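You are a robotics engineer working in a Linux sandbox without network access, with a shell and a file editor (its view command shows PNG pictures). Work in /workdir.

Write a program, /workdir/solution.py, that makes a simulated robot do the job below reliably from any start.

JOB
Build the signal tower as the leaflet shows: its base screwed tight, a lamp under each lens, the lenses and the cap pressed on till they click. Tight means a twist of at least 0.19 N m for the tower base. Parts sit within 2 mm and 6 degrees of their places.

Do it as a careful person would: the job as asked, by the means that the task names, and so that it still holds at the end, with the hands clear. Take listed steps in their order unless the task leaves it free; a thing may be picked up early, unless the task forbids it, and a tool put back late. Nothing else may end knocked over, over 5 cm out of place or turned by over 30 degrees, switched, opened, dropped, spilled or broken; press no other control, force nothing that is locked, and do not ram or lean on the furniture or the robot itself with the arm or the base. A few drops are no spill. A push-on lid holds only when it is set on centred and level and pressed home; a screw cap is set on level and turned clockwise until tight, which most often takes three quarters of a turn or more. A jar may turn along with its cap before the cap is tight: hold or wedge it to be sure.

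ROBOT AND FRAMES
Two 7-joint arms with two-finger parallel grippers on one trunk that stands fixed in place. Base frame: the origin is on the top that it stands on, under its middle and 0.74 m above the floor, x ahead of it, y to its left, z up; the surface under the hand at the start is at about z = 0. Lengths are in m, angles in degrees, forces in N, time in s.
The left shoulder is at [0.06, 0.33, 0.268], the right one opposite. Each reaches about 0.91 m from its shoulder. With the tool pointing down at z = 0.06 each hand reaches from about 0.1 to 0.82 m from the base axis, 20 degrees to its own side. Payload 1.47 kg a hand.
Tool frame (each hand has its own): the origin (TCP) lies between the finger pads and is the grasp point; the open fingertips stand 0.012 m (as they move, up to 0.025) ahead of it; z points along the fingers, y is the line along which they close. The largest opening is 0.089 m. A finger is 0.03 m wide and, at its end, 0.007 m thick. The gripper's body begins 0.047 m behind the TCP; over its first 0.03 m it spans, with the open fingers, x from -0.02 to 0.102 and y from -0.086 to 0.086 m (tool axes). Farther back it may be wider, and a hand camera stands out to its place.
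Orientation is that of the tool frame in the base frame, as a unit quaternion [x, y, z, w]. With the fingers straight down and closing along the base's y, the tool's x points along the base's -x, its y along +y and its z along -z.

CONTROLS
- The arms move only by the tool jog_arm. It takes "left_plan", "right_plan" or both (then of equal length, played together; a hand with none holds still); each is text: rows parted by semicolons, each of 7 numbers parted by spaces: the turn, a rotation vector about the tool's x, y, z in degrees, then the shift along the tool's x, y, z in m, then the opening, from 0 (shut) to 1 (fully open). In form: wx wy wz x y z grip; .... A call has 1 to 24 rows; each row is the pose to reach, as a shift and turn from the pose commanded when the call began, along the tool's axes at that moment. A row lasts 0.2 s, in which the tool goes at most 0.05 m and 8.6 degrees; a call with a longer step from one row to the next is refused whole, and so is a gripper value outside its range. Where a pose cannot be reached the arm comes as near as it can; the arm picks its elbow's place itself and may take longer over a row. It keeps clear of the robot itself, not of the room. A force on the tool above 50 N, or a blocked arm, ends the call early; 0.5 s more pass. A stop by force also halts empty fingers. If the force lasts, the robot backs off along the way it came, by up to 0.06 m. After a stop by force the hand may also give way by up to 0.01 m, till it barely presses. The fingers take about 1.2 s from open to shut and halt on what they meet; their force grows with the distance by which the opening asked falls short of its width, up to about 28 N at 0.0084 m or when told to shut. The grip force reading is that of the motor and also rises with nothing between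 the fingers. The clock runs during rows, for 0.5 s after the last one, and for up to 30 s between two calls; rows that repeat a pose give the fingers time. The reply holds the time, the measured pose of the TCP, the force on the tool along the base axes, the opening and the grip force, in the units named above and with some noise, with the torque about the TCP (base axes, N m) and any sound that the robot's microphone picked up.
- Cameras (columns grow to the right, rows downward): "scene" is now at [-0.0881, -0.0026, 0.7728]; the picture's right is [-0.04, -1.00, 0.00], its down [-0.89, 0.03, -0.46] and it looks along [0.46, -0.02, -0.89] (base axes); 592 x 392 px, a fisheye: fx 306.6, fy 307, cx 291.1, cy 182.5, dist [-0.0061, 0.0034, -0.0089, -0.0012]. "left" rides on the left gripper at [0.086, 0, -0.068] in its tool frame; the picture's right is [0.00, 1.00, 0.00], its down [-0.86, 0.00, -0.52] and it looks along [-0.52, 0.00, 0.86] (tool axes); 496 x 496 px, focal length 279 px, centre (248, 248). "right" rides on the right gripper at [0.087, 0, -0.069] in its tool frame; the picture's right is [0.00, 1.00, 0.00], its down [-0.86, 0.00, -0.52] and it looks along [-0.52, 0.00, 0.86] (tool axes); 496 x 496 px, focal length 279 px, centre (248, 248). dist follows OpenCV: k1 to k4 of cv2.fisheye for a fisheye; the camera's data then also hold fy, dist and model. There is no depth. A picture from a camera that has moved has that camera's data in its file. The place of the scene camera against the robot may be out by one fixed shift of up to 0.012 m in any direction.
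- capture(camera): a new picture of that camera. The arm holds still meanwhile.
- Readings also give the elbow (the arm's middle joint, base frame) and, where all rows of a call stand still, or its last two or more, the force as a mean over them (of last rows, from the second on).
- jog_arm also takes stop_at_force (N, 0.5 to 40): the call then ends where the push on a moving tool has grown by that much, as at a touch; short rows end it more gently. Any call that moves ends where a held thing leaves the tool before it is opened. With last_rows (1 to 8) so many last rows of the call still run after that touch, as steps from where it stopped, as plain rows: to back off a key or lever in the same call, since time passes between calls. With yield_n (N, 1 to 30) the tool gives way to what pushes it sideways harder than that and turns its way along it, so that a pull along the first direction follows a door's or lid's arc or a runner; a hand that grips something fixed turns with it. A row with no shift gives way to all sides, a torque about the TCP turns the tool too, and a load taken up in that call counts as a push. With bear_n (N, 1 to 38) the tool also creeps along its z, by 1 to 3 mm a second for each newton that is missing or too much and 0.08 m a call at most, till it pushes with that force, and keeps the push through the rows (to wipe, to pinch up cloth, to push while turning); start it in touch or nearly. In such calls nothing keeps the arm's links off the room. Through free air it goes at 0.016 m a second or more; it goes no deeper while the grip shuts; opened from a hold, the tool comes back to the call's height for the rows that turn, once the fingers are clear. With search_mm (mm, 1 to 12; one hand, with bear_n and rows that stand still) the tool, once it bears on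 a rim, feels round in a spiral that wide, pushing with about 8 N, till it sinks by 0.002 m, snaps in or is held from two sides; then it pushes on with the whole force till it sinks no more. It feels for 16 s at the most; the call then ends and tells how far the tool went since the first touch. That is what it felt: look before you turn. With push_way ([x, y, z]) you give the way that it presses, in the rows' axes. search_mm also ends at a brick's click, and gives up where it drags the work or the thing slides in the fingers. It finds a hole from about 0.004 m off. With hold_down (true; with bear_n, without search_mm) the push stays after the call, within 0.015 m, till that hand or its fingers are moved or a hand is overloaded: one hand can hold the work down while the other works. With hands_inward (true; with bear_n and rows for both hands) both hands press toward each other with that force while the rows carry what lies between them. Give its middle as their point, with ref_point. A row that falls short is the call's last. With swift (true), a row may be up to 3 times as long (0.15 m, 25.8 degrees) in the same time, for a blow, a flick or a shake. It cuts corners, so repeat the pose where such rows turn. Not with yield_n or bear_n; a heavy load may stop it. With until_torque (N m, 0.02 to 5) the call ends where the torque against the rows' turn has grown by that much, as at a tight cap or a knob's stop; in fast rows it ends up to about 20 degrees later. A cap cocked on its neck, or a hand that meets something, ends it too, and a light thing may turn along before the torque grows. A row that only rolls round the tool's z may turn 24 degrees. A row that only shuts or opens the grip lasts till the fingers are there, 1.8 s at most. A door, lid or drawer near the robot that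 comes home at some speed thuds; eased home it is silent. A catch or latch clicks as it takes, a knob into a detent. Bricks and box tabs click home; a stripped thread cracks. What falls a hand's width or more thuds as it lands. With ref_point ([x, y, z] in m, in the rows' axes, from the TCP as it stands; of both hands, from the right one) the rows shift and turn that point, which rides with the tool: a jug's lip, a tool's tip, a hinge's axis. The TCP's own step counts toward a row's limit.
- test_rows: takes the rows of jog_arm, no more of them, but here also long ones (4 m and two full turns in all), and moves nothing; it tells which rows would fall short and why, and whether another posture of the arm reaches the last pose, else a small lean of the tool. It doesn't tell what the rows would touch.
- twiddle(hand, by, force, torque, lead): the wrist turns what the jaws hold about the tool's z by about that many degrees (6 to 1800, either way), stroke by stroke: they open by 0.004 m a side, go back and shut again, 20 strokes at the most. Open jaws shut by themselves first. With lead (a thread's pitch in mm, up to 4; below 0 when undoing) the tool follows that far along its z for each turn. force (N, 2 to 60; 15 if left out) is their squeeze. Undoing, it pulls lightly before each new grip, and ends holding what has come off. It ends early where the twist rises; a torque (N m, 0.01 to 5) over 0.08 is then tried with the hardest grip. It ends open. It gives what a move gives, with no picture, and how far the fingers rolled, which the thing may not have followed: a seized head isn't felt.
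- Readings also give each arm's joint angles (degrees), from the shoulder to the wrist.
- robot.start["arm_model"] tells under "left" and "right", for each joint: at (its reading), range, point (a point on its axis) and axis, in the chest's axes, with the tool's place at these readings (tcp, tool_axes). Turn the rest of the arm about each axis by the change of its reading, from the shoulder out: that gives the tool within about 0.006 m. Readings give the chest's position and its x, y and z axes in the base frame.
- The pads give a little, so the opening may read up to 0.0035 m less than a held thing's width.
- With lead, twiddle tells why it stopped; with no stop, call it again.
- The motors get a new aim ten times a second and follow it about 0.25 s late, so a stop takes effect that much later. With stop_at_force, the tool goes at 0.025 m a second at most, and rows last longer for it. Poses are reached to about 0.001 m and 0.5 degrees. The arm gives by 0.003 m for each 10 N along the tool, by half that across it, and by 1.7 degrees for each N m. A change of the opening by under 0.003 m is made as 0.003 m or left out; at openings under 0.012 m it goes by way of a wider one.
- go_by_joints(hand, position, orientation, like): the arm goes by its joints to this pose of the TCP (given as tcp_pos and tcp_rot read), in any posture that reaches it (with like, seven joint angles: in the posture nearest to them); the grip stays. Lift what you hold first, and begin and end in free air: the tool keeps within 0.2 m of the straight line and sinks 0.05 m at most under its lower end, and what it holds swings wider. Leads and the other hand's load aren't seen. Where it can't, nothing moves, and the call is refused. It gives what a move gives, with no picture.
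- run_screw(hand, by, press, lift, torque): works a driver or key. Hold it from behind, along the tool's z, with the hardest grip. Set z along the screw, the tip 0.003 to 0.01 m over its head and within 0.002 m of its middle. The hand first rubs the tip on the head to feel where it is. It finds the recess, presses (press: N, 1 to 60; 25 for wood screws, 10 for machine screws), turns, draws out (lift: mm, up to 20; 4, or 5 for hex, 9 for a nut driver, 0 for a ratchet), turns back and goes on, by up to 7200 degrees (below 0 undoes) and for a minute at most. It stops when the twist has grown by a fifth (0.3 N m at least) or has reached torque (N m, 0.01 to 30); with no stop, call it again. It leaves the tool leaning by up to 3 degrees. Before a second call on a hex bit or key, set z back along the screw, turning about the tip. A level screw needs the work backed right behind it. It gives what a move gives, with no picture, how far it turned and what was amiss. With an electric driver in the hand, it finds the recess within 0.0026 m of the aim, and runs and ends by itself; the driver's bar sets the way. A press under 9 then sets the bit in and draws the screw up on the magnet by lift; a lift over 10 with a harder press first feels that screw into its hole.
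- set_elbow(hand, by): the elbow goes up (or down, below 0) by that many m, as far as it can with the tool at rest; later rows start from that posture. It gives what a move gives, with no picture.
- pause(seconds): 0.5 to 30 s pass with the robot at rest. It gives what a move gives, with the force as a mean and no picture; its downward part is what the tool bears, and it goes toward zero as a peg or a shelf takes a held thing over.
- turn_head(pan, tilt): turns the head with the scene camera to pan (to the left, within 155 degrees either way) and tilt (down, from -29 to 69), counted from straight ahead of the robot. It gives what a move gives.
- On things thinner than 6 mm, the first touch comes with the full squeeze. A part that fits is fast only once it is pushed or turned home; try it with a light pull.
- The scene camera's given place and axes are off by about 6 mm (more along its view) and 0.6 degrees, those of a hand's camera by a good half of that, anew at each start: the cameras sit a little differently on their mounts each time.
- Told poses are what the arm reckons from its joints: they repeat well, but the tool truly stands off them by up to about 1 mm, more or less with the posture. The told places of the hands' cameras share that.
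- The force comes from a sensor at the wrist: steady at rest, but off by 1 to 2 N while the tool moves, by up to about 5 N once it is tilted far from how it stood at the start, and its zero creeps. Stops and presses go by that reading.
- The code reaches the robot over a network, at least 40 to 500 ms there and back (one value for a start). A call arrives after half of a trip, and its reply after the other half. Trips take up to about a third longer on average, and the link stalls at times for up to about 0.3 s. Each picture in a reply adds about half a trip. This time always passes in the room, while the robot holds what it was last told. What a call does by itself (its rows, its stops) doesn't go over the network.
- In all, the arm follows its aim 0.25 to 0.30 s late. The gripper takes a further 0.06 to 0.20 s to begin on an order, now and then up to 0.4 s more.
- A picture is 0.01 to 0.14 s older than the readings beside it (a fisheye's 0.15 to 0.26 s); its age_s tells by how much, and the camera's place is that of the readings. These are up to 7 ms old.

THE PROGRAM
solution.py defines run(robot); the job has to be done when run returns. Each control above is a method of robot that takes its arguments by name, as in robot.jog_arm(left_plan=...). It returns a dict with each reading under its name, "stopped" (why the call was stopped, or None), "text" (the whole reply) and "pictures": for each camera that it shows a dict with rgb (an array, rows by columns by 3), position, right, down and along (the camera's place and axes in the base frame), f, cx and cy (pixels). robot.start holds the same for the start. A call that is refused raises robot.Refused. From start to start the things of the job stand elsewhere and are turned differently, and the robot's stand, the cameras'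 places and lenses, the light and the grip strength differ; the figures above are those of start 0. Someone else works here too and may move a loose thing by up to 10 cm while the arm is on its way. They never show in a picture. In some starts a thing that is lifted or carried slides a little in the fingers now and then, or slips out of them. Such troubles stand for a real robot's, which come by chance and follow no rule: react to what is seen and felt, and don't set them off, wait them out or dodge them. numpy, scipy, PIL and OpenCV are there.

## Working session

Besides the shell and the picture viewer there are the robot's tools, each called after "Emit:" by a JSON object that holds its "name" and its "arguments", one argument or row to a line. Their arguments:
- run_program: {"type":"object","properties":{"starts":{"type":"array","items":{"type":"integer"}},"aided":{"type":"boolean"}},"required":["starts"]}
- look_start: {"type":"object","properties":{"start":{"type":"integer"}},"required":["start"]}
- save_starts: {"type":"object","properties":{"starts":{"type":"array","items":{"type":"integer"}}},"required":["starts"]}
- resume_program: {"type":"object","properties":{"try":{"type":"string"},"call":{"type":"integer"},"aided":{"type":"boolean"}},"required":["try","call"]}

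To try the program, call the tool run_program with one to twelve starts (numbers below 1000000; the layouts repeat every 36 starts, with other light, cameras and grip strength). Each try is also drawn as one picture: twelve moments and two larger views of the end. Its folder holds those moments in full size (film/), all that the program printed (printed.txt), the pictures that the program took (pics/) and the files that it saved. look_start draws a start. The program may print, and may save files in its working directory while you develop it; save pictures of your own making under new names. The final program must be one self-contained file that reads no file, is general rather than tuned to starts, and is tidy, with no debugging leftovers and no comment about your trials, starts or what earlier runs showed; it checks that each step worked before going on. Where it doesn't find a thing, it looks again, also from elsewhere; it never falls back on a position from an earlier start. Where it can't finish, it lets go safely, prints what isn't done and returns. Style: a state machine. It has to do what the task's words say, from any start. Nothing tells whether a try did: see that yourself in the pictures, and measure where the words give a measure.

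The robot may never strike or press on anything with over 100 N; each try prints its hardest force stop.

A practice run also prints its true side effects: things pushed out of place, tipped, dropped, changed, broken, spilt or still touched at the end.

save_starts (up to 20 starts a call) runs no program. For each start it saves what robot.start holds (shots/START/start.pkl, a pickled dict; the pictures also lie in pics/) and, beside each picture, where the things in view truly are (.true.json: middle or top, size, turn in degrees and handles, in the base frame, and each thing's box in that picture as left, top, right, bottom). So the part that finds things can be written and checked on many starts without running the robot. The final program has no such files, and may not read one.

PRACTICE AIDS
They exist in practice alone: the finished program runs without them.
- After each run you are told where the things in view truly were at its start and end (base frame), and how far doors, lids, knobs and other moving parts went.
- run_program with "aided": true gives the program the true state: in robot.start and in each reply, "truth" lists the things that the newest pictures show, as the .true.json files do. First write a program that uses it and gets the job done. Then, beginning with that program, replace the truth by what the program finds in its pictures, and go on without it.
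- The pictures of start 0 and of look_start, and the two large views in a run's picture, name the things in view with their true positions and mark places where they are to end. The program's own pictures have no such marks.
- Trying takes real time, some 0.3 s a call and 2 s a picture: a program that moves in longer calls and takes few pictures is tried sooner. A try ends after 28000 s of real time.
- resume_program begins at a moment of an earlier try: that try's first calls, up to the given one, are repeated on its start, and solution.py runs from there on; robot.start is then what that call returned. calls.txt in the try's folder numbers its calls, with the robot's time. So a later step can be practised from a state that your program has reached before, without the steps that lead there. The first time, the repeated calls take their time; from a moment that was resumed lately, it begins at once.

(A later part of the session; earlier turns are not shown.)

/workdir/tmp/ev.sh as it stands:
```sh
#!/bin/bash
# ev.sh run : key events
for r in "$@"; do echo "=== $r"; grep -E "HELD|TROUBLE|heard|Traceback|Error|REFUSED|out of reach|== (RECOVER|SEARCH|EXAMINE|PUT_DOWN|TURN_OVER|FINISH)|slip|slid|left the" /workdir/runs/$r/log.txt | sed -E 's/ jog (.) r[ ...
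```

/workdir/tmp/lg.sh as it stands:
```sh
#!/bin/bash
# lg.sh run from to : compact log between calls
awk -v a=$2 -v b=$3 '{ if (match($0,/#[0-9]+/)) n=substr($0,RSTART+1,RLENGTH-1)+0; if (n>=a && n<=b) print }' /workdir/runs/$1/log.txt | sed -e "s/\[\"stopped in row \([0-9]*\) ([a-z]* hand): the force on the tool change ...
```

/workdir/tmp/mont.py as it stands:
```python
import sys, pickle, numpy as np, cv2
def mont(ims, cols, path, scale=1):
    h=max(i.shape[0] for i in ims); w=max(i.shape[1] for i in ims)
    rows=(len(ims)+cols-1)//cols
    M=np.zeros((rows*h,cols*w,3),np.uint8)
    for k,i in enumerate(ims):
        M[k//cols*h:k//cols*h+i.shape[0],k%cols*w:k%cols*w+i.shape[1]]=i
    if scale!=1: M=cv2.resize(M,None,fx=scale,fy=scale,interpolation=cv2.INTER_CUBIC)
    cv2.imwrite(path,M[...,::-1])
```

```bash
cd /workdir && cat src/vision.py
```

```text
"""Builds the signal tower: base, four times a lamp and a lens, then the cap.

Lengths are in m, angles in degrees, forces in N; places are in the robot's base frame.
"""
from dataclasses import astuple, dataclass, field, replace
from enum import Enum, auto
from itertools import permutations

import cv2
import numpy as np
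from scipy import ndimage
from scipy.optimize import least_squares
from scipy.spatial.transform import Rotation

# ---------------------------------------------------------------------------- the kit

LEAFLET = ("base", "lamp", "green", "lamp", "blue", "lamp", "orange", "lamp", "red", "cap")

UP = np.array([0.0, 0.0, 1.0])
PLATE_HALF, PLATE_TOP, STUD_RADIUS, STUD_TOP = 0.070, 0.014, 0.009, 0.034
BASE_SEAT, BASE_LOOSE, THREAD_PITCH = 0.020, 0.028, 0.0025
BOLT_CIRCLE, BOLT_RADIUS, BOLT_TOP = 0.0764, 0.0047, 0.016
RING_RADIUS, SPIGOT, SOCKET_DEPTH = 0.0091, 0.006, 0.010
TRAY_FLOOR, TRAY_RIM = 0.004, 0.013

# What a pixel shows.
WOOD, YELLOW, DARK, GREY, WHITE, GREEN, BLUE, RED, ORANGE, UNSEEN = range(10)
LENS_COLOURS = {GREEN: "green", BLUE: "blue", RED: "red", ORANGE: "orange"}

# How well each sort of pixel (columns, as above) agrees with each surface of a part (rows).
NOTHING, BLACK, WALL, PLAIN, LEDS, METAL, MIXED = range(7)
AGREEMENT = np.float32([
    [0, 0, 0, 0, 0, 0, 0, 0, 0, 0],
    [-0.8, -1.2, 1, 0.8, -0.5, -0.5, -0.5, -0.5, -0.5, 0],
    [-0.2, -0.2, 0.6, 0.3, -1, 1, 1, 1, 1, 0],
    [-0.7, -2, -0.5, 0.7, 1, -1, -1, -1, -1, 0],
    [0, -0.1, -0.3, 0.4, 0.6, -1, -1, -1, -0.3, 0],
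    [-0.1, -0.1, 0.3, 0.9, 0.6, -1, -1, -1, -0.3, 0],
    [0.8, 0.8, 0.6, 0.6, 0.3, -0.5, -0.5, -0.5, 0.3, 0]])


@dataclass(frozen=True)
class Shape:
    """A round part; each section is (from, to, radius, side, lower face, upper face)."""
    height: float
    radius: float
    sections: tuple
    mark: tuple             # height and radius of the circle on its top by which it is measured
    grip_depth: float       # how far the fingertips reach down from its top


SHAPES = {
    "base": Shape(0.040, 0.025, ((0, 0.034, 0.025, WALL, BLACK, BLACK),
                                 (0.034, 0.040, 0.021, BLACK, BLACK, BLACK)),
                  (0.0402, RING_RADIUS), 0.026),
    "lens": Shape(0.044, 0.025, ((0, 0.033, 0.025, WALL, WALL, BLACK),
                                 (0.033, 0.038, 0.025, BLACK, BLACK, BLACK),
                                 (0.038, 0.044, 0.021, BLACK, BLACK, BLACK)),
                  (0.0442, RING_RADIUS), 0.030),
    "lamp": Shape(0.032, 0.009, ((0, 0.010, 0.0065, METAL, METAL, METAL),
                                 (0.010, 0.029, 0.009, LEDS, PLAIN, PLAIN),
                                 (0.029, 0.032, 0.0085, PLAIN, PLAIN, PLAIN)),
                  (0.030, 0.0091), 0.016),
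    "cap": Shape(0.020, 0.025, ((0, 0.020, 0.025, METAL, PLAIN, PLAIN),), (0.0182, 0.0244), 0.013),
}


def heading(angle):
    """The level unit vector at this azimuth."""
    return np.array([np.cos(np.radians(angle)), np.sin(np.radians(angle)), 0.0])


def azimuth(vector):
    return float(np.degrees(np.arctan2(vector[1], vector[0])))


def wrap(angle):
    return (angle + 180.0) % 360.0 - 180.0


def apart(a, b):
    """The level distance between two places."""
    return float(np.hypot(a[0] - b[0], a[1] - b[1]))


def circle(centre, radius, axis=UP, count=48):
    a = np.cross(axis, [1.0, 0, 0] if abs(axis[0]) < 0.7 else [0, 1.0, 0])
    a /= np.linalg.norm(a)
    turn = np.linspace(0, 2 * np.pi, count, endpoint=False)[:, None]
    return centre + radius * (np.cos(turn) * a + np.sin(turn) * np.cross(axis, a))


def rings(centre, *radii):
    return np.vstack([circle(centre, radius, count=24) for radius in radii])


@dataclass(eq=False)
class Part:
    kind: str
    centre: np.ndarray
    axis: np.ndarray = field(default_factory=UP.copy)       # from its bottom to its top
    quality: float = 1.0
    wall: np.ndarray = field(default_factory=lambda: np.zeros(10))      # pixels seen of each sort

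    @property
    def family(self):
        return self.kind if self.kind in ("lamp", "cap") else "socket"

    @property
    def shape(self):
        return SHAPES.get(self.kind, SHAPES["lens"])

    @property
    def upright(self):
        return self.axis[2] > 0.7

    @property
    def lying(self):
        return abs(self.axis[2]) <= 0.7

    @property
    def half_height(self):
        return self.shape.radius if self.lying else self.shape.height / 2

    @property
    def top(self):
        """Its highest point over its middle."""
        return self.centre + self.half_height * UP

    def at(self, height):
        """The point on its axis at this height above its own bottom."""
        return self.centre + self.axis * (height - self.shape.height / 2)

    def moved(self, centre, axis=None):
        return Part(self.kind, np.array(centre, float), self.axis if axis is None else axis,
                    self.quality, self.wall)

    def identify(self, wall):
        """Takes its kind from what was seen of its wall; its top stays where it is."""
        top = self.top
        self.wall, self.kind = wall, wall_kind(wall)
        self.centre = top - self.half_height * UP

    def outline(self):
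        return np.vstack([circle(self.at(height), section[2], self.axis, 24)
                          for section in self.shape.sections for height in section[:2]])

    def mark(self, wider=0.0):
        height, radius = self.shape.mark
        return circle(self.at(height), radius + wider, self.axis)


@dataclass
class Foot:
    centre: np.ndarray      # on the table, under the stud
    turn: float
    seen: dict = None       # the pixels of the bolts by which it was found

    def corners(self, radius, z):
        return np.array([self.centre + radius * heading(self.turn + 45 + 90 * k) + z * UP
                         for k in range(4)])

    def bolts(self):
        return self.corners(BOLT_CIRCLE, BOLT_TOP)

    def plate(self):
        return self.corners(PLATE_HALF * np.sqrt(2), PLATE_TOP)


# ---------------------------------------------------------------------------- pictures

PEDESTALS = {"left": np.array([0.06, 0.33, 0.0]), "right": np.array([0.06, -0.33, 0.0])}
PEDESTAL_RADIUS, TRUNK_RADIUS = 0.066, 0.062
FINGER_ROW, PALM_ROW, HELD_ROW = 268, 425, 235
STATIONS = 72               # at so many places an edge is traced

MOUNT_SPREAD = np.array([0.003, 0.003, 0.007, 0.006, 0.006, 0.006])     # shift in m, turn in radians
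WOOD_TINT = np.float32([1.0, 0.79, 0.57])

# Mixes of red, green and blue in which an edge stands out.
BRIGHTNESS = np.float32([0.33, 0.33, 0.33])
NEUTRALITY = np.float32([-0.5, 0.0, 1.0])
BRASS = np.float32([0.7, 0.3, -0.4])


def balance(rgb):
    """Takes the camera's colour cast out, with the table's wood as the measure."""
    image = rgb.astype(np.float32) + 1
    tint = (image / image[..., :1])[:FINGER_ROW:2, ::2].reshape(-1, 3)
    wood = (np.abs(tint - WOOD_TINT) < [1, 0.13, 0.17]).all(axis=1)
    if wood.sum() > 1000:
        image *= np.clip(WOOD_TINT / np.median(tint[wood], axis=0), 0.88, 1.12)
    return image


def classify(image):
    """Sorts the pixels by colour, with the table's own brightness as the measure."""
    image = cv2.GaussianBlur(image, (0, 0), 0.6)
    r, g, b = image.transpose(2, 0, 1)
    top = image.max(axis=2)
    saturation = 1 - image.min(axis=2) / top
    warm = (saturation > 0.3) & (r >= g) & (g > 0.66 * r) & (g > b)
    light = top / (np.percentile(r[warm], 60) if warm.sum() > 2000 else 165.0)
    neutral = saturation < 0.26
    tests = [(light < 0.16, DARK),
             (g > 1.25 * np.maximum(r, b), GREEN),
             ((b > 1.5 * r) & (b > 1.25 * g), BLUE),
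             ((g < 0.36 * r) & (b < 0.45 * r), RED),
             ((light < 0.3) | ((light < 0.45) & (saturation < 0.45)), DARK),
             ((g < 0.66 * r) & (b < 0.36 * r), ORANGE),
             (neutral & (light < 0.72), GREY),
             (neutral, WHITE),
             (b < 0.37 * r, YELLOW)]
    return np.select(*zip(*tests), WOOD).astype(np.uint8)


class View:
    """A hand camera's picture, with the camera's place corrected for how it sits on its mount."""

    def __init__(self, picture, mount, gap, holding=False):
        self.picture = picture
        self.rgb = balance(np.asarray(picture["rgb"]))
        self.f = picture["f"]
        self.middle = np.array([picture["cx"], picture["cy"]]) - 0.5
        axes = np.column_stack([picture["right"], picture["down"], picture["along"]])
        self.told_axes = Rotation.from_matrix(axes).as_matrix()
        self.set_mount(mount)
        rows, columns = np.indices(self.rgb.shape[:2])
        aside = np.abs(columns - self.middle[0])
        self.hand = (rows > PALM_ROW) | ((rows > FINGER_ROW) & (aside > self.f * gap / 0.28 - 8))
        if holding:
            self.hand |= (rows > HELD_ROW) & (aside < self.f * gap / 0.2 + 10)
        self.sorts = classify(self.rgb)

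    def set_mount(self, mount):
        self.origin = self.picture["position"] + self.told_axes @ mount[:3]
        self.axes = self.told_axes @ Rotation.from_rotvec(mount[3:]).as_matrix()

    def project(self, points):
        local = (np.asarray(points) - self.origin) @ self.axes
        return local[..., :2] / np.maximum(local[..., 2:], 0.01) * self.f + self.middle

    def locate(self, pixels, z):
        """Where the rays through these pixels meet the level plane at z."""
        flat = (np.asarray(pixels, float) - self.middle) / self.f
        rays = np.concatenate([flat, np.ones_like(flat[..., :1])], axis=-1) @ self.axes.T
        return self.origin + rays * (z - self.origin[2]) / np.minimum(rays[..., 2:], -0.05)

    def scale(self, point):
        """Pixels per metre at this point."""
        return self.f / max((point - self.origin) @ self.axes[:, 2], 0.01)

    def shows(self, points):
        """For each point, whether it lies in the picture and clear of the hand."""
        u, v = np.round(self.project(points)).astype(int).T
        rows, columns = self.hand.shape
        inside = (u > 1) & (u < columns - 2) & (v > 1) & (v < rows - 2)
        return inside & ~self.hand[v.clip(0, rows - 1), u.clip(0, columns - 1)]

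    def sample(self, image, points):
        u, v = np.moveaxis(self.project(points), -1, 0)
        return ndimage.map_coordinates(image, [v, u], order=0, mode="nearest")

    def share(self, sorts, points):
        """The share of the shown points whose pixels are of these sorts."""
        points = points[self.shows(points)]
        return np.isin(self.sample(self.sorts, points), sorts).mean() if len(points) else 0.0

    def cover(self, points, grow=0):
        """The pixels within the hull of these points."""
        mask = np.zeros(self.hand.shape, np.uint8)
        points = points[(points - self.origin) @ self.axes[:, 2] > 0.015]
        if len(points):
            fill_hull(mask, self.project(points), 1)
        return (cv2.dilate(mask, disc(grow)) if grow else mask) > 0


def on_table(places):
    """Whether these places lie where the hands work."""
    return (np.abs(places[..., 0] - 0.29) < 0.31) & (np.abs(places[..., 1]) < 0.66)


def disc(radius):
    size = 2 * int(round(radius)) + 1
    return cv2.getStructuringElement(cv2.MORPH_ELLIPSE, (size, size))


def fill_hull(image, pixels, value):
    hull = cv2.convexHull(np.round(np.clip(pixels, -5000, 5000) * 16).astype(np.int32))
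    cv2.fillConvexPoly(image, hull, int(value), shift=4)


def column(centre, radius, top):
    """Points that span an upright cylinder on the table."""
    foot = np.array([centre[0], centre[1], 0.0])
    return np.vstack([circle(foot + z * UP, radius) for z in np.linspace(0, top, 6)])


# ---------------------------------------------------------------------------- fine measures

def trace(view, points, colour, reach, ridge=False):
    """Finds the edge (or thin line) of a convex figure near where its points project.

    Returns the edge's pixels and its outward normals.
    """
    hull = cv2.convexHull(view.project(points).astype(np.float32))[:, 0].astype(float)
    hull = np.vstack([hull, hull[:1]])
    along = np.r_[0, np.cumsum(np.linalg.norm(np.diff(hull, axis=0), axis=1))]
    stations = np.linspace(0, along[-1], STATIONS, endpoint=False)
    guess = np.column_stack([np.interp(stations, along, hull[:, k]) for k in range(2)])
    tangents = np.roll(guess, -1, axis=0) - np.roll(guess, 1, axis=0)
    normals = tangents[:, ::-1] * [1, -1] / (np.linalg.norm(tangents, axis=1)[:, None] + 1e-9)
    normals *= np.sign(np.sum(normals * (guess - guess.mean(axis=0))))

    step, pad = 0.2, 20
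    offsets = np.arange(-int(reach / step) - pad, int(reach / step) + pad + 1) * step
    u, v = np.moveaxis(guess[:, None] + normals[:, None] * offsets[:, None], -1, 0)
    profiles = ndimage.map_coordinates(view.rgb @ colour, [v, u], order=1, cval=np.nan)
    width = max(0.8, along[-1] / 100) if ridge else 0.8
    response = -ndimage.gaussian_filter1d(profiles, width / step, axis=1, order=2 if ridge else 1)
    response = np.nan_to_num(response[:, pad:-pad], nan=0.0)
    best = response.argmax(axis=1)
    strength = response.max(axis=1)
    good = (best > 0) & (best < response.shape[1] - 1) & (strength > 0.3 * np.median(strength))
    return (guess + normals * offsets[best + pad][:, None])[good], normals[good]


def misfit(view, points, edge):
    """How far each traced pixel lies outside the figure that these points span."""
    pixels, normals = edge
    return np.sum(pixels * normals, axis=1) - (normals @ view.project(points).T).max(axis=1)


def fit_figure(view, figure, start, colour, ridge=False):
    """Fits figure(parameters) to its edge; returns them and the share of the edge that agrees."""
    values = np.array(start, float)
    for reach in (5.0, 3.0, 2.0):
        edge = trace(view, figure(values), colour, reach, ridge)
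        if len(edge[0]) < 15:
            return values, 0.0
        values = least_squares(lambda trial: misfit(view, figure(trial), edge), values, loss="cauchy",
                               f_scale=reach / 5, x_scale=0.001, max_nfev=20).x
    points = figure(values)
    return values, np.sum(np.abs(misfit(view, points, edge)) < 0.5 + 0.0003 * view.scale(points[0])) / STATIONS


def measure(view, part):
    """The part's place at its present height, by the circle on its top; None if that isn't seen."""
    socket = part.family == "socket"
    values, agreement = fit_figure(view, lambda v: part.moved(part.centre + np.r_[v[:2], 0]).mark(v[2]),
                                   np.zeros(3), BRASS if socket else NEUTRALITY, ridge=socket)
    return part.moved(part.centre + np.r_[values[:2], 0]) if agreement > 0.35 and abs(values[2]) < 0.002 else None


def find_bolts(view):
    """The places of the small bright discs on a dark ground."""
    grey = cv2.GaussianBlur(view.rgb @ BRIGHTNESS, (0, 0), 0.8)
    size = BOLT_RADIUS * view.f / (view.origin[2] - BOLT_TOP)
    ground = cv2.morphologyEx(grey, cv2.MORPH_OPEN, disc(1.7 * size + 1))
    spots = (grey > 1.4 * ground + 6) & np.isin(view.sorts, (DARK, GREY, WHITE, WOOD)) & ~view.hand
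    _, _, boxes, middles = cv2.connectedComponentsWithStats(spots.astype(np.uint8))
    bolts = []
    for box, middle in zip(boxes[1:], middles[1:]):
        place = view.locate(middle, BOLT_TOP)
        expected = cv2.contourArea(view.project(circle(place, BOLT_RADIUS)).astype(np.float32))
        if (0.4 * expected < box[4] < 2.2 * expected + 20 and on_table(place)
                and view.shows(rings(place, 1.3 * BOLT_RADIUS)).all()
                and view.share((DARK, GREY), rings(place, 2.1 * BOLT_RADIUS)) > 0.7):
            values, agreement = fit_figure(view, lambda v: circle(np.r_[v[:2], BOLT_TOP], v[2]),
                                           np.r_[place[:2], BOLT_RADIUS], BRIGHTNESS)
            if agreement > 0.6:
                bolts.append(np.r_[values[:2], BOLT_TOP])
    return bolts


def find_foot(view):
    """The foot, by the bolts in the corners of its dark plate; None if it isn't seen."""
    bolts = find_bolts(view)
    best, best_score = None, 0.0
    for a, b in permutations(bolts, 2):
        side = apart(a, b)
        if abs(side / (BOLT_CIRCLE * np.sqrt(2)) - 1) > 0.09:
            continue
        turn = azimuth(b - a)
        foot = Foot((a + b) / 2 * [1, 1, 0] + side / 2 * heading(turn + 90), turn)
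        foot.seen = {number: view.project(bolt) for bolt in bolts
                     for number, corner in enumerate(foot.corners(side / np.sqrt(2), BOLT_TOP))
                     if apart(bolt, corner) < 0.005}
        darkness = view.share((DARK, GREY), rings(foot.centre + PLATE_TOP * UP, 0.045, 0.062))
        printed = view.share((WHITE,), rings(foot.centre, 1.5 * PLATE_HALF)) > 0.5
        score = len(foot.seen) + darkness
        if darkness > (0.5 if len(foot.seen) > 2 else 0.7) and score > best_score and not printed:
            best, best_score = foot, score
    if not best:
        return None

    def errors(v):
        corners = view.project(Foot(np.r_[v[:2], 0], v[2]).bolts())
        return np.concatenate([corners[number] - pixel for number, pixel in best.seen.items()])

    v = least_squares(errors, np.r_[best.centre[:2], best.turn], x_scale=[0.001, 0.001, 1]).x
    return Foot(np.r_[v[:2], 0], v[2], best.seen)


def calibrate(views):
    """How the camera sits on its mount, from several views of the foot's bolts.

    Returns the correction and the foot, or None if the views don't agree.
    """
    feet = [find_foot(view) for view in views]
    if sum(foot is not None for foot in feet) < 3:
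        return None
    first = next(foot for foot in feet if foot)
    sightings = []
    for view, foot in zip(views, feet):
        if foot:
            quarters = round((foot.turn - first.turn) / 90)
            sightings += [(view, (number + quarters) % 4, pixel) for number, pixel in foot.seen.items()]

    def errors(v):
        for view in views:
            view.set_mount(v[:6])
        bolts = Foot(np.r_[v[6:8], 0], v[8]).bolts()
        misses = [view.project(bolts[number]) - pixel for view, number, pixel in sightings]
        return np.r_[np.concatenate(misses), 0.3 * v[:6] / MOUNT_SPREAD]

    fit = least_squares(errors, np.r_[np.zeros(6), first.centre[:2], first.turn], loss="soft_l1",
                        f_scale=0.5, x_scale=np.r_[MOUNT_SPREAD, 0.003, 0.003, 1])
    if np.sqrt(np.mean(fit.fun[:-6] ** 2)) > 0.9:
        return None
    return fit.x[:6], Foot(np.r_[fit.x[6:8], 0], fit.x[8])


# ---------------------------------------------------------------------------- finding parts

def draw(view, part, margin=0):
    """The part's surfaces as this view would show them, and the drawing's top left pixel."""
    height = (view.origin - part.at(0)) @ part.axis
    rims = [(view.project(circle(part.at(s[0]), s[2], part.axis, 24)),
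             view.project(circle(part.at(s[1]), s[2], part.axis, 24)), s) for s in part.shape.sections]
    pixels = np.vstack([np.vstack(rim[:2]) for rim in rims])
    corner = np.floor(pixels.min(axis=0)).astype(int) - margin
    size = np.minimum(np.ceil(pixels.max(axis=0)).astype(int) + margin + 1 - corner, 300)
    image = np.zeros(size[::-1], np.uint8)
    for low, high, section in sorted(rims, key=lambda rim: -abs(sum(rim[2][:2]) / 2 - height)):
        fill_hull(image, np.vstack([low, high]) - corner, section[3])
        if height > section[1]:
            fill_hull(image, high - corner, section[5])
        elif height < section[0]:
            fill_hull(image, low - corner, section[4])
    if part.family == "socket" and height > part.shape.height:
        ring = circle(part.at(part.shape.height), RING_RADIUS + 0.001, part.axis, 24)
        fill_hull(image, view.project(ring) - corner, MIXED)
    return image, corner


def window(image, corner, size, blank):
    """A cut from the image, filled up with blank where it runs over the border."""
    return cv2.warpAffine(image, np.float32([[1, 0, -corner[0]], [0, 1, -corner[1]]]),
                          (int(size[0]), int(size[1])), flags=cv2.INTER_NEAREST, borderValue=blank)


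def match(view, sorts, part, reach):
    """Slides the part's drawing over the picture; returns the part where it agrees best.

    Its quality is the agreeing area, with that of its own end face as 1.
    """
    drawing, corner = draw(view, part)
    patch = window(sorts, corner - reach, np.array(drawing.shape[::-1]) + 2 * reach, UNSEEN)
    scores = sum(cv2.matchTemplate(AGREEMENT[surface][patch], np.float32(drawing == surface),
                                   cv2.TM_CCORR) for surface in np.unique(drawing) if surface)
    _, score, _, shift = cv2.minMaxLoc(scores)
    found = part.moved(view.locate(view.project(part.centre) + shift - reach, part.centre[2]))
    found.quality = score / (np.pi * (part.shape.radius * view.scale(found.centre)) ** 2)
    return found


def find_circles(view, image, z, edges, hidden, least):
    """The middles of level circles at this height, best first, each with a score up to 1.

    Each edge is a radius, negative where the image is darker inside it than outside.
    """
    step = 0.001
    reach = int(1.3 * max(view.origin[2] - z, 0.05) / step)
    corner = np.r_[view.origin[:2] - reach * step, z]
    span = np.float32([[0, 0], [1, 0], [1, 1], [0, 1]]) * 20 + reach
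    warp = cv2.getPerspectiveTransform(
        span, view.project(corner + np.c_[span, np.zeros(4)] * step).astype(np.float32))
    flags = cv2.INTER_LINEAR | cv2.WARP_INVERSE_MAP
    level = cv2.GaussianBlur(cv2.warpPerspective(image, warp, (2 * reach,) * 2, flags=flags), (0, 0), 0.8)
    shown = cv2.warpPerspective(np.uint8(~hidden), warp, (2 * reach,) * 2, flags=flags)
    slopes = np.gradient(level)
    weight = cv2.erode(shown, disc(2)) / np.sqrt(slopes[0] ** 2 + slopes[1] ** 2 + 0.03 ** 2)

    half = int(np.abs(edges).max() / step) + 3
    offsets = np.mgrid[-half:half + 1, -half:half + 1]
    distance = np.hypot(*offsets) + 1e-6
    rims = [np.exp(-((distance - abs(edge) / step) / 0.8) ** 2) for edge in edges]
    inward = -sum(np.sign(edge) * rim / rim.sum() for edge, rim in zip(edges, rims)) / len(edges)
    scores = sum(cv2.filter2D(slope * weight, -1, np.float32(inward * offset / distance))
                 for slope, offset in zip(slopes, offsets))
    peaks = np.argwhere((scores > least) & (scores == cv2.dilate(scores, np.ones((15, 15)))))
    return sorted(((scores[row, col], corner + np.array([col, row, 0]) * step) for row, col in peaks),
                  key=lambda found: -found[0])


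def find_tops(view, sample, hidden):
    """Upright parts like the sample and at its height, by their round tops."""
    red, _, blue = np.log(view.rgb + 20).transpose(2, 0, 1)
    height, radius = sample.shape.mark
    if sample.family == "socket":
        image, edges, face, sorts = red, (0.0016 - radius, 0.0016 + radius), (0.013, 0.017), (DARK, GREY)
    else:
        image, edges, face, sorts = blue - 0.7 * red, (radius,), (0.25 * radius, 0.7 * radius), (GREY, WHITE)
    least = {"socket": 0.45, "cap": 0.55, "lamp": 0.76}[sample.family]
    return [Part(sample.kind, sample.centre + top - sample.at(height), quality=score)
            for score, top in find_circles(view, image, sample.at(height)[2], edges, hidden, least)
            if view.share(sorts, rings(top, *face)) > 0.8
            and view.share((WHITE,), rings(top, sample.shape.radius + 0.006)) < 0.4]


def find_upright(view, hidden):
    """The parts that stand upright on the table or on a tray."""
    parts = []
    for kind in ("lens", "cap", "lamp"):
        for part in find_tops(view, Part(kind, (TRAY_FLOOR + SHAPES[kind].height) / 2 * UP), hidden):
            if all(apart(part.centre, other.centre) > other.shape.radius + 0.005 for other in parts):
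                parts.append(part)
    return parts


def spot(view, part, within):
    """The measured place of an upright part that is expected within this distance, or None."""
    near = [found for found in find_tops(view, part, view.hand) if apart(found.centre, part.centre) < within]
    return measure(view, near[0]) if near else None


def triangulate(views, part, within):
    """Like spot, but from two views, which give the part's height too."""
    found = [spot(view, part, within) for view in views]
    if not all(found):
        return None
    height = part.shape.mark[0]
    pixels = [view.project(seen.at(height)) for view, seen in zip(views, found)]
    fit = least_squares(lambda point: np.concatenate([view.project(point) for view in views]) - np.ravel(pixels),
                        found[0].at(height), x_scale=0.001)
    return part.moved(part.centre + fit.x - part.at(height)) if np.abs(fit.fun).max() < 4 else None


def fit_fallen(view, sorts, kind, pixel):
    """The fallen part of this kind that best explains the picture round a pixel."""
    def attempt(axis):
        part = Part(kind, np.zeros(3), axis)
        part.centre = view.locate(pixel, TRAY_FLOOR / 2 + part.half_height)
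        return match(view, sorts, part, int(0.015 * view.scale(part.centre)) + 2)

    def best(parts):
        return max(parts, key=lambda part: part.quality)

    part = best([attempt(heading(angle)) for angle in range(0, 360, 20)])
    part = best([match(view, sorts, part.moved(part.centre, heading(azimuth(part.axis) + turn)), 3)
                 for turn in range(-16, 17, 4)])
    return best([part, attempt(-UP)])


def stands_free(view, sorts, part):
    """Whether the part is seen whole, with mostly table or tray round it."""
    if not view.shows(part.outline()).all():
        return False
    size = view.scale(part.centre)
    halo = view.cover(part.outline(), 0.012 * size) & ~view.cover(part.outline(), 0.004 * size)
    around = sorts[halo & (sorts != UNSEEN)]
    return len(around) > 0.5 * halo.sum() and np.isin(around, (WOOD, YELLOW)).mean() > 0.8


def find_fallen(view, sorts):
    """The parts that lie on their sides or stand on their heads."""
    parts = []
    searches = (("lens", (DARK, GREEN, BLUE, RED, ORANGE), 0.016),
                ("cap", (GREY, WHITE), 0.012), ("lamp", (GREY, WHITE), 0.007))
    for kind, own, radius in searches:
        size = radius * view.f / view.origin[2]
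        share = cv2.GaussianBlur(np.float32(np.isin(sorts, own)), (0, 0), 0.6 * size)
        share *= cv2.blur(np.float32(np.isin(sorts, own)), (int(8 * size),) * 2) < 0.35
        for _ in range(4):
            _, peak, _, pixel = cv2.minMaxLoc(share)
            if peak < 0.35:
                break
            cv2.circle(share, pixel, int(3 * size), 0, -1)
            part = fit_fallen(view, sorts, kind, pixel)
            if part.quality > (0.5 if kind == "lamp" else 0.25) and stands_free(view, sorts, part):
                parts.append(part)
                sorts[view.cover(part.outline(), 3)] = UNSEEN
    return parts


def find_parts(view, fixtures, foot):
    """All loose parts that the view shows; fixtures are the outlines of known other things."""
    rows, columns = np.indices(view.hand.shape)
    places = view.locate(np.dstack([columns, rows]), 0.02)
    hidden = view.hand | ~on_table(places)
    hidden |= np.linalg.norm(places - view.origin, axis=2) > 1.5 * view.origin[2]
    for outline in fixtures:
        hidden |= view.cover(outline, 2)
    parts = find_upright(view, hidden)

    sorts = view.sorts.copy()
    if foot:
        sorts[view.cover(foot.plate(), 3) & np.isin(sorts, (DARK, GREY))] = WOOD
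        for bolt in foot.bolts():
            hidden |= view.cover(circle(bolt, BOLT_RADIUS + 0.003), 1)
    for part in parts:
        hidden |= view.cover(part.outline(), 0.004 * view.scale(part.centre))
    sorts[hidden] = UNSEEN
    parts += find_fallen(view, sorts)

    for part in parts:
        if part.family == "socket":
            part.identify(see_wall(view, part, [other for other in parts if other is not part]))
    return parts


def see_wall(view, part, others):
    """The area in square millimetres that the view shows of each sort on the part's wall."""
    sorts = np.where(view.hand, UNSEEN, view.sorts).astype(np.uint8)
    for other in others:
        if np.linalg.norm(other.centre - view.origin) < np.linalg.norm(part.centre - view.origin):
            sorts[view.cover(other.outline(), 2)] = UNSEEN
    drawing, corner = draw(view, part)
    size = 0.001 * view.scale(part.centre)
    wall = cv2.erode(np.uint8(drawing == WALL), disc(1.5 * size), borderValue=0) > 0
    counts = np.bincount(window(sorts, corner, drawing.shape[::-1], UNSEEN)[wall], minlength=10)
    return counts / size ** 2


def wall_kind(wall):
    """Tells the base and the lenses apart by what is seen of their wall; "lens" if too little."""
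    sort = max(LENS_COLOURS, key=lambda s: wall[s] * (2 if s == RED else 1))
    seen = wall[:UNSEEN].sum()
    if wall[sort] > max(25, 0.25 * seen):
        return LENS_COLOURS[sort]
    return "base" if seen > 120 else "lens"
```

```bash
cd /workdir && cat src/room.py; tmp/ev.sh 024_start1 024_start3 024_start5; grep -A0 -E "^   part" runs/024_start3/log.txt | head -12 | cut -c1-420
```

```text
# ---------------------------------------------------------------------------- the room

CELL, MAP_CORNER, MAP_SIZE = 0.002, np.array([-0.12, -0.72]), (720, 420)
LEAFLET_WIDTH, LEAFLET_DEPTH, LEAFLET_HEIGHT = 0.42, 0.193, 0.265
CLUTTER_HEIGHT = 0.12
MARGINS = {0.003: 100.0, 0.008: 20.0, 0.016: 6.0, 0.028: 2.0}       # what it costs to come this near


def cells(points):
    """The map's column and row under each point."""
    return (np.asarray(points)[..., :2] - MAP_CORNER) / CELL


def lookup(grid, points):
    columns, rows = np.moveaxis(np.round(cells(points)).astype(int), -1, 0)
    return grid[rows.clip(0, MAP_SIZE[0] - 1), columns.clip(0, MAP_SIZE[1] - 1)]


def footprint(points):
    mask = np.zeros(MAP_SIZE, np.uint8)
    fill_hull(mask, cells(points), 1)
    return mask > 0


class Room:
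    """What is known of the table: the foot, the tower on it, the loose parts and all else."""

    def __init__(self):
        self.foot = None
        self.tower = []
        self.parts = []
        rows, columns = np.indices(MAP_SIZE)
        self.places = np.dstack([columns * CELL + MAP_CORNER[0], rows * CELL + MAP_CORNER[1], 0 * rows])
        self.sorts = np.full(MAP_SIZE, UNSEEN, np.uint8)
        self.leaflet = None
        self.trays = np.zeros(MAP_SIZE, bool)
        self.fixed_heights = np.zeros(MAP_SIZE, np.float32)

    def on_tower(self, kinds):
        """The last of these parts, where it sits once all of them are built on the foot."""
        socket = BASE_SEAT + SPIGOT
        for kind in kinds:
            height = SHAPES.get(kind, SHAPES["lens"]).height
            bottom = socket - (SOCKET_DEPTH if kind == "lamp" else SPIGOT)
            if kind != "lamp":
                socket = bottom + height
        return Part(kinds[-1], self.foot.centre + (bottom + height / 2) * UP)

    def tower_top(self):
        return self.on_tower(self.tower).top[2] if self.tower else STUD_TOP

    def ground(self, point):
        """The height of what a part at this place stands on."""
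        if self.foot and lookup(footprint(self.foot.plate()), point):
            return PLATE_TOP
        return TRAY_FLOOR if lookup(self.trays, point) else 0.0

    def fixtures(self):
        """The outlines of the things that aren't loose parts."""
        outlines = [column((0, 0), TRUNK_RADIUS, 0.25)]
        outlines += [column(pedestal, PEDESTAL_RADIUS, 0.25) for pedestal in PEDESTALS.values()]
        if self.foot:
            outlines.append(column(self.foot.centre, 0.028 if self.tower else 0.012, self.tower_top()))
        if self.leaflet is not None:
            outlines.append(self.leaflet)
        return outlines

    def chart(self, views):
        """Enters the trays, the leaflet and other big things that these views show."""
        places = self.places.reshape(-1, 3)
        for view in views:
            shown = view.shows(places) & (np.linalg.norm(places - view.origin, axis=1) < 1.6 * view.origin[2])
            sorts = np.where(shown, view.sample(view.sorts, places), UNSEEN).reshape(MAP_SIZE)
            news = (self.sorts == UNSEEN) | (sorts == YELLOW) | ((sorts == WOOD) & (self.sorts != YELLOW))
            self.sorts[news] = sorts[news]
        self.fixed_heights[:] = 0
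        self.chart_trays()
        self.chart_leaflet()
        odd = ~np.isin(self.sorts, (WOOD, YELLOW, UNSEEN)) & (self.fixed_heights <= TRAY_RIM)
        odd &= ~np.isin(self.sorts, (DARK, GREY)) & (self.places[..., 0] > 0.15)
        odd = cv2.morphologyEx(np.uint8(odd), cv2.MORPH_CLOSE, disc(0.006 / CELL))
        self.fixed_heights[cv2.morphologyEx(odd, cv2.MORPH_OPEN, disc(0.035 / CELL)) > 0] = CLUTTER_HEIGHT
        self.fixed_heights[footprint(column((0, 0), TRUNK_RADIUS, 0))] = 0.8
        for pedestal in PEDESTALS.values():
            self.fixed_heights[footprint(column(pedestal, PEDESTAL_RADIUS, 0))] = 0.35

    def chart_trays(self):
        yellow = cv2.morphologyEx(np.uint8(self.sorts == YELLOW), cv2.MORPH_OPEN, disc(1))
        trays = np.zeros(MAP_SIZE, np.uint8)
        for contour in cv2.findContours(yellow, cv2.RETR_EXTERNAL, cv2.CHAIN_APPROX_SIMPLE)[0]:
            if cv2.contourArea(contour) * CELL ** 2 > 0.008:
                fill_hull(trays, contour[:, 0], 1)
        self.trays = trays > 0
        self.fixed_heights[self.trays] = TRAY_RIM
        self.fixed_heights[cv2.erode(trays, disc(0.010 / CELL)) > 0] = TRAY_FLOOR

    def chart_leaflet(self):
        """The leaflet leans back from a long white edge ahead of the robot."""
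        width, band = int(LEAFLET_WIDTH / CELL), 10
        whiteness = np.float32(self.sorts == WHITE) - np.isin(self.sorts, (WOOD, YELLOW))
        pattern = np.float32(np.hstack([-np.ones((width, band)), np.ones((width, band))]))
        _, score, _, (col, row) = cv2.minMaxLoc(cv2.matchTemplate(whiteness, pattern, cv2.TM_CCORR))
        if score < 0.2 * pattern.size:
            return
        corner = self.places[row, col + band] - [0.004, 0.012, 0]
        self.leaflet = corner + np.array([[t * LEAFLET_DEPTH, y, t * top] for t in np.linspace(0, 1, 8)
                                          for y in np.linspace(0, LEAFLET_WIDTH + 0.024, 12)
                                          for top in (0, LEAFLET_HEIGHT)])
        under = footprint(self.leaflet)
        rise = (self.places[..., 0] - corner[0]) * LEAFLET_HEIGHT / LEAFLET_DEPTH
        self.fixed_heights[under] = np.maximum(rise[under], 0.015)

    def note(self, view):
        """Takes in what a view shows of the foot and the loose parts; returns the parts seen."""
        self.foot = find_foot(view) or self.foot
        seen = find_parts(view, self.fixtures(), self.foot)
        kept = []
        for old in self.parts:
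            same = [part for part in seen if apart(part.centre, old.centre)
                    < 0.7 * (part.shape.radius + old.shape.radius)]
            if same and same[0].family == old.family == "socket":
                same[0].identify(same[0].wall + old.wall)
            face = rings(old.top if old.upright else old.centre, 0.3 * old.shape.radius, 0.7 * old.shape.radius)
            gone = view.shows(face).all() and view.share((WOOD, YELLOW), face) > 0.9
            if not same and not gone:
                kept.append(old)
        for part in seen:
            top = self.ground(part.centre) + 2 * part.half_height
            part.centre = view.locate(view.project(part.top), top) - part.half_height * UP
        self.parts = kept + seen
        return seen

    def forget(self, part):
        self.parts = [other for other in self.parts if apart(other.centre, part.centre) > part.shape.radius]

    def heights(self, without=None, tower=True):
        """The height of what stands on each cell of the map."""
        heights = self.fixed_heights.copy()
        things = [(part.outline(), part.top[2] + 0.003) for part in self.parts if part is not without]
        if self.foot:
            things.append((self.foot.plate(), BOLT_TOP + 0.002))
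            things.append((column(self.foot.centre, 0.033, 0), BASE_SEAT))
            if tower:
                things.append((column(self.foot.centre, 0.026, 0), self.tower_top()))
        for outline, top in things:
            under = footprint(outline)
            heights[under] = np.maximum(heights[under], top)
        if without:
            under = footprint(without.outline())
            heights[under] = np.minimum(heights[under], self.ground(without.centre))
        return heights


class Clearance:
    """Tells how near points come to the things on a map of heights."""

    def __init__(self, heights):
        self.widened = {margin: cv2.dilate(heights, disc(margin / CELL)) for margin in MARGINS}

    def depth(self, points, margin):
        """How far the points would have to rise to keep this distance from all things."""
        return float((lookup(self.widened[margin], points) - points[:, 2]).max())

    def cost(self, points):
        depths = {margin: max(self.depth(points, margin), 0.0) for margin in MARGINS}
        return (sum(MARGINS[margin] * min(depth / 0.004, 1.0) for margin, depth in depths.items())
                + 2000 * depths[min(MARGINS)])
=== 024_start1
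 #48 left HELD [ 1.3 -0.3 0.3] tilt 0
 #91 left HELD [ 0.6 -0.5 -1. ] tilt 0
 #122 right HELD [0.1 0.2 0. ] tilt 0
 #144 t332 r F[ 0.4 -0.6 17. ] heard: snap'
 #164 left HELD [ 1. -0.2 0.2] tilt 0
 #189 right HELD [ 1.1 0.1 -0.1] tilt 0
 #212 t443 r F[-1.4 -0.6 17. ] heard: snap'
 #231 left HELD [ 1.8 0.2 -0.6] tilt 1
 #256 right HELD [-0.6 -0.2 0.2] tilt 0
 #281 t555 r F[-0.9 -1.7 17.4] heard: snap'
 #301 left HELD [ 1.8 -0.8 -1. ] tilt 0
 #326 right HELD [ 0.3 -0.1 0.1] tilt 1
 #349 t667 r F[-1. -0.9 17. ] heard: snap'
 #369 left HELD [ 1.5 -0.5 -0.3] tilt 0
 #377 t713 l F[0.4 1.5 9.3] heard: snap'
== FINISH #402
=== 024_start3
 #48 left HELD [ 0.4 -0.2 -0.6] tilt 0
== FINISH lamp #158
=== 024_start5
 #48 left HELD [ 0.2 0.4 -0.1] tilt 0
 #82 left HELD [ 0.9 0.1 -0.1] tilt 1
 #107 right HELD [0.5 0.2 0.5] tilt 0
 #131 t337 r F[-0.9 -2.1 18.4] heard: snap'
 #150 left HELD [ 2. 0.5 -1.2] tilt 0
 #175 right HELD [ 0.1 0.6 -0.5] tilt 0
 #200 t463 r F[-1.5 -1.7 19.9] heard: snap'
 #219 left HELD [ 1.8 -0.2 -1.2] tilt 1
 #250 right HELD [0.7 0.4 0.1] tilt 0
 #275 t596 r F[-3.2 -0.8 19.4] heard: snap'
 #294 left HELD [ 2.2 -0.1 -1.3] tilt 2
 #319 right HELD [ 0.6 0.2 -0.5] tilt 0
 #345 t724 r F[-1.9 -0.9 17.6] heard: snap'
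== FINISH cap #435
   parts [('base', [268, 240, 24], 'U', 0.98), ('cap', [307, 316, 10], 'U', 0.94), ('lamp', [388, 247, 20], 'U', 0.98), ('lamp', [262, 183, 20], 'U', 0.98), ('lamp', [387, 202, 20], 'U', 0.98), ('lamp', [380, 302, 16], 'U', 0.96), ('red', [253, -257, 26], 'U', 0.97), ('orange', [344, -260, 26], 'U', 0.96), ('blue', [253, -177, 26], 'U', 0.95), ('green', [428, -247, 22], 'U', 0.95)]
--
   part base [264.6 236.1  23.7] [0. 0. 1.] -> GRIP
--
   parts [('lamp', [388, 247, 20], 'U', 0.98), ('lamp', [387, 202, 20], 'U', 0.98), ('lamp', [380, 302, 16], 'U', 0.96), ('red', [253, -257, 26], 'U', 0.97), ('orange', [344, -260, 26], 'U', 0.96), ('blue', [253, -177, 26], 'U', 0.95), ('green', [428, -247, 22], 'U', 0.95), ('cap', [304, 311, 10], 'U', 0.93), ('lamp', [259, 180, 20], 'U', 0.99)]
   part lamp [261.6 182.9  20. ] [0. 0. 1.] -> CHOOSE
--
   parts [('lamp', [388, 247, 20], 'U', 0.98), ('lamp', [387, 202, 20], 'U', 0.98), ('lamp', [380, 302, 16], 'U', 0.96), ('red', [253, -257, 26], 'U', 0.97), ('orange', [344, -260, 26], 'U', 0.96), ('blue', [253, -177, 26], 'U', 0.95), ('green', [428, -247, 22], 'U', 0.95), ('cap', [304, 311, 10], 'U', 0.93), ('lamp', [259, 180, 20], 'U', 0.99)]
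   part lamp [258.7 179.7  20. ] [0. 0. 1.] -> CHOOSE
--
   parts [('lamp', [388, 247, 20], 'U', 0.98), ('lamp', [387, 202, 20], 'U', 0.98), ('lamp', [380, 302, 16], 'U', 0.96), ('red', [253, -257, 26], 'U', 0.97), ('orange', [344, -260, 26], 'U', 0.96), ('blue', [253, -177, 26], 'U', 0.95), ('green', [428, -247, 22], 'U', 0.95), ('cap', [304, 311, 10], 'U', 0.93), ('lamp', [259, 180, 20], 'U', 0.99)]
   part lamp [258.6 179.7  20. ] [0. 0. 1.] -> CHOOSE
```

```bash
cd /workdir && cat tmp/lv.py; tmp/lg.sh 024_start3 76 90 180 | grep -v parts; tmp/lg.sh 024_start5 352 366 180 | grep -v parts
```

```text
import sys,pickle,glob; sys.path.insert(0,'/workdir/tmp')
from sol import *
from mont import mont
np.set_printoptions(suppress=True,precision=2,linewidth=220)
def lv(fn,mount=None):
    d=pickle.load(open(fn,'rb')); p=dict(d['pic']); p['rgb']=cv2.imdecode(p['rgb'],1)
    v=View(p,d['mount'] if mount is None else mount,d['gap'],d['load'] is not None); v.d=d; v.fn=fn; return v
def rv(run,n,mount=None): return lv(glob.glob(f'/workdir/runs/{run}/v{n:04d}.pkl')[0],mount)
def show(vs,cols=4,scale=1):
    ims=[]
    for v in vs:
        im=v if isinstance(v,np.ndarray) else cv2.putText(np.array(v.picture['rgb']),v.fn.split('runs/')[1][:-4]+' '+v.d['state'],(5,15),0,0.5,(0,255,255),1)
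        ims.append(im)
    mont(ims,min(cols,len(ims)),'/workdir/tmp/a.png',scale)
if __name__=='__main__':
    show([rv(sys.argv[1],int(n)) for n in sys.argv[2:]])
 #76 look left foot[250, -13, 17]y-98 base[250, -13, 40]
 #77 t227 jog l r7 p[175.7 -13.1 122.3] y0 l-0 F[-0.1 0.4 -0.3] Tz0.00 g75.1 [44, -12, 28, 148, 8, 44, 65] 
 #78 look left foot[250, -13, 17]y-98 base[250, -13, 40]
 off [-0.7 0.1 -0.4] -> CHOOSE
== CHOOSE lamp #78
== APPROACH lamp #78
 #79 t232 jog l r14 p[249.3 255.4 97.4] y-80 l0 F[-0.2 0.1 -0.4] Tz0.00 g34.1 [35, -50, -18, 178, -18, 53, -46] 
 #80 look left
 #81 t234 jog l r7 p[258.7 179.1 71.8] y-80 l0 F[-0.5 0.4 -0.2] Tz0.01 g34.1 [47, -28, -13, 172, -10, 36, -36] 
 #82 look left
 part lamp [261.6 182.9 20. ] [0. 0. 1.] -> CHOOSE
== CHOOSE lamp #82
== APPROACH lamp #82
 #83 t237 jog l r7 p[246. 252.5 97.2] y-80 l0 F[-0.4 0.2 -0.7] Tz0.00 g34.1 [35, -51, -17, 178, -17, 53, -46] 
 #84 look left
 #85 t240 jog l r7 p[258.2 179.6 72.9] y-80 l0 F[-0.6 0.4 -0.4] Tz0.01 g34.1 [47, -28, -12, 172, -10, 36, -36] 
 #86 look left
 part lamp [258.7 179.7 20. ] [0. 0. 1.] -> CHOOSE
== CHOOSE lamp #86
== APPROACH lamp #86
 #87 t242 jog l r7 p[245.7 252.6 97.2] y-80 l0 F[-0.2 0.3 -0.4] Tz0.00 g34.1 [35, -52, -18, 178, -18, 53, -45] 
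 #88 look left
 #89 t245 jog l r7 p[258.7 179.9 72.1] y-80 l0 F[-0.3 0.3 -0.5] Tz0.00 g34.1 [48, -28, -13, 172, -11, 36, -35] 
 #90 look left
 part lamp [258.6 179.7 20. ] [0. 0. 1.] -> CHOOSE
== CHOOSE lamp #90
== APPROACH lamp #90
 #352 look right foot[343, -16, 17]y141 lamp[343, -16, 180] red[343, -16, 191]
 #353 t737 jog r r7 p[271.7 -41. 273.8] y20 l-0 F[-0.6 0.3 0.4] Tz0.00 g75.2 [51, -23, 2, 132, 1, 71, 33] 
 #354 look right foot[343, -16, 17]y141 lamp[343, -16, 180] red[343, -16, 191]
 off [0.3 0.3 0.6] -> CHOOSE
== CHOOSE cap #354
== APPROACH cap #354
 #355 t742 jog r r17 p[ 300.4 -400.2 339.3] y0 l-0 F[-1. 0.8 -0.2] Tz0.00 g75.2 [31, -54, -27, 134, -21, 96, 12] 
 #356 t747 jog l r15 p[396. 272.1 107.9] y80 l25 F[-0.2 0.8 0. ] Tz0.00 g66.4 [70, -30, -75, 150, -7, 44, 84] 
 #357 look left
 #358 t750 jog l r8 p[404.7 320.9 56.4] y80 l25 F[-0.2 0.7 0.1] Tz0.00 g66.4 [83, -29, -97, 148, -10, 39, 76] 
 #359 look left
 part cap [404.3 311.8 10. ] [0. 0. 1.] -> CHOOSE
== CHOOSE cap #359
== APPROACH cap #359
 #360 t754 jog l r8 p[397. 273.5 107. ] y80 l25 F[-0.1 0.5 0.2] Tz0.00 g66.4 [69, -29, -74, 150, -5, 44, 82] 
 #361 look left
 #362 t757 jog l r8 p[405.9 321.4 56.1] y80 l25 F[-0.1 0.9 0. ] Tz0.00 g66.4 [83, -28, -97, 148, -8, 38, 74] 
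 #363 look left
 part cap [404.1 314. 10. ] [0. 0. 1.] -> CHOOSE
== CHOOSE cap #363
== APPROACH cap #363
 #364 t760 jog l r8 p[397.5 274.4 107.6] y80 l25 F[-0.1 0.6 -0.1] Tz0.00 g66.4 [69, -28, -74, 150, -4, 44, 81] 
 #365 look left
 #366 t763 jog l r7 p[405.5 320.6 55.9] y80 l25 F[-0.1 0.5 0.2] Tz-0.01 g66.4 [83, -27, -97, 148, -6, 38, 72] 
```

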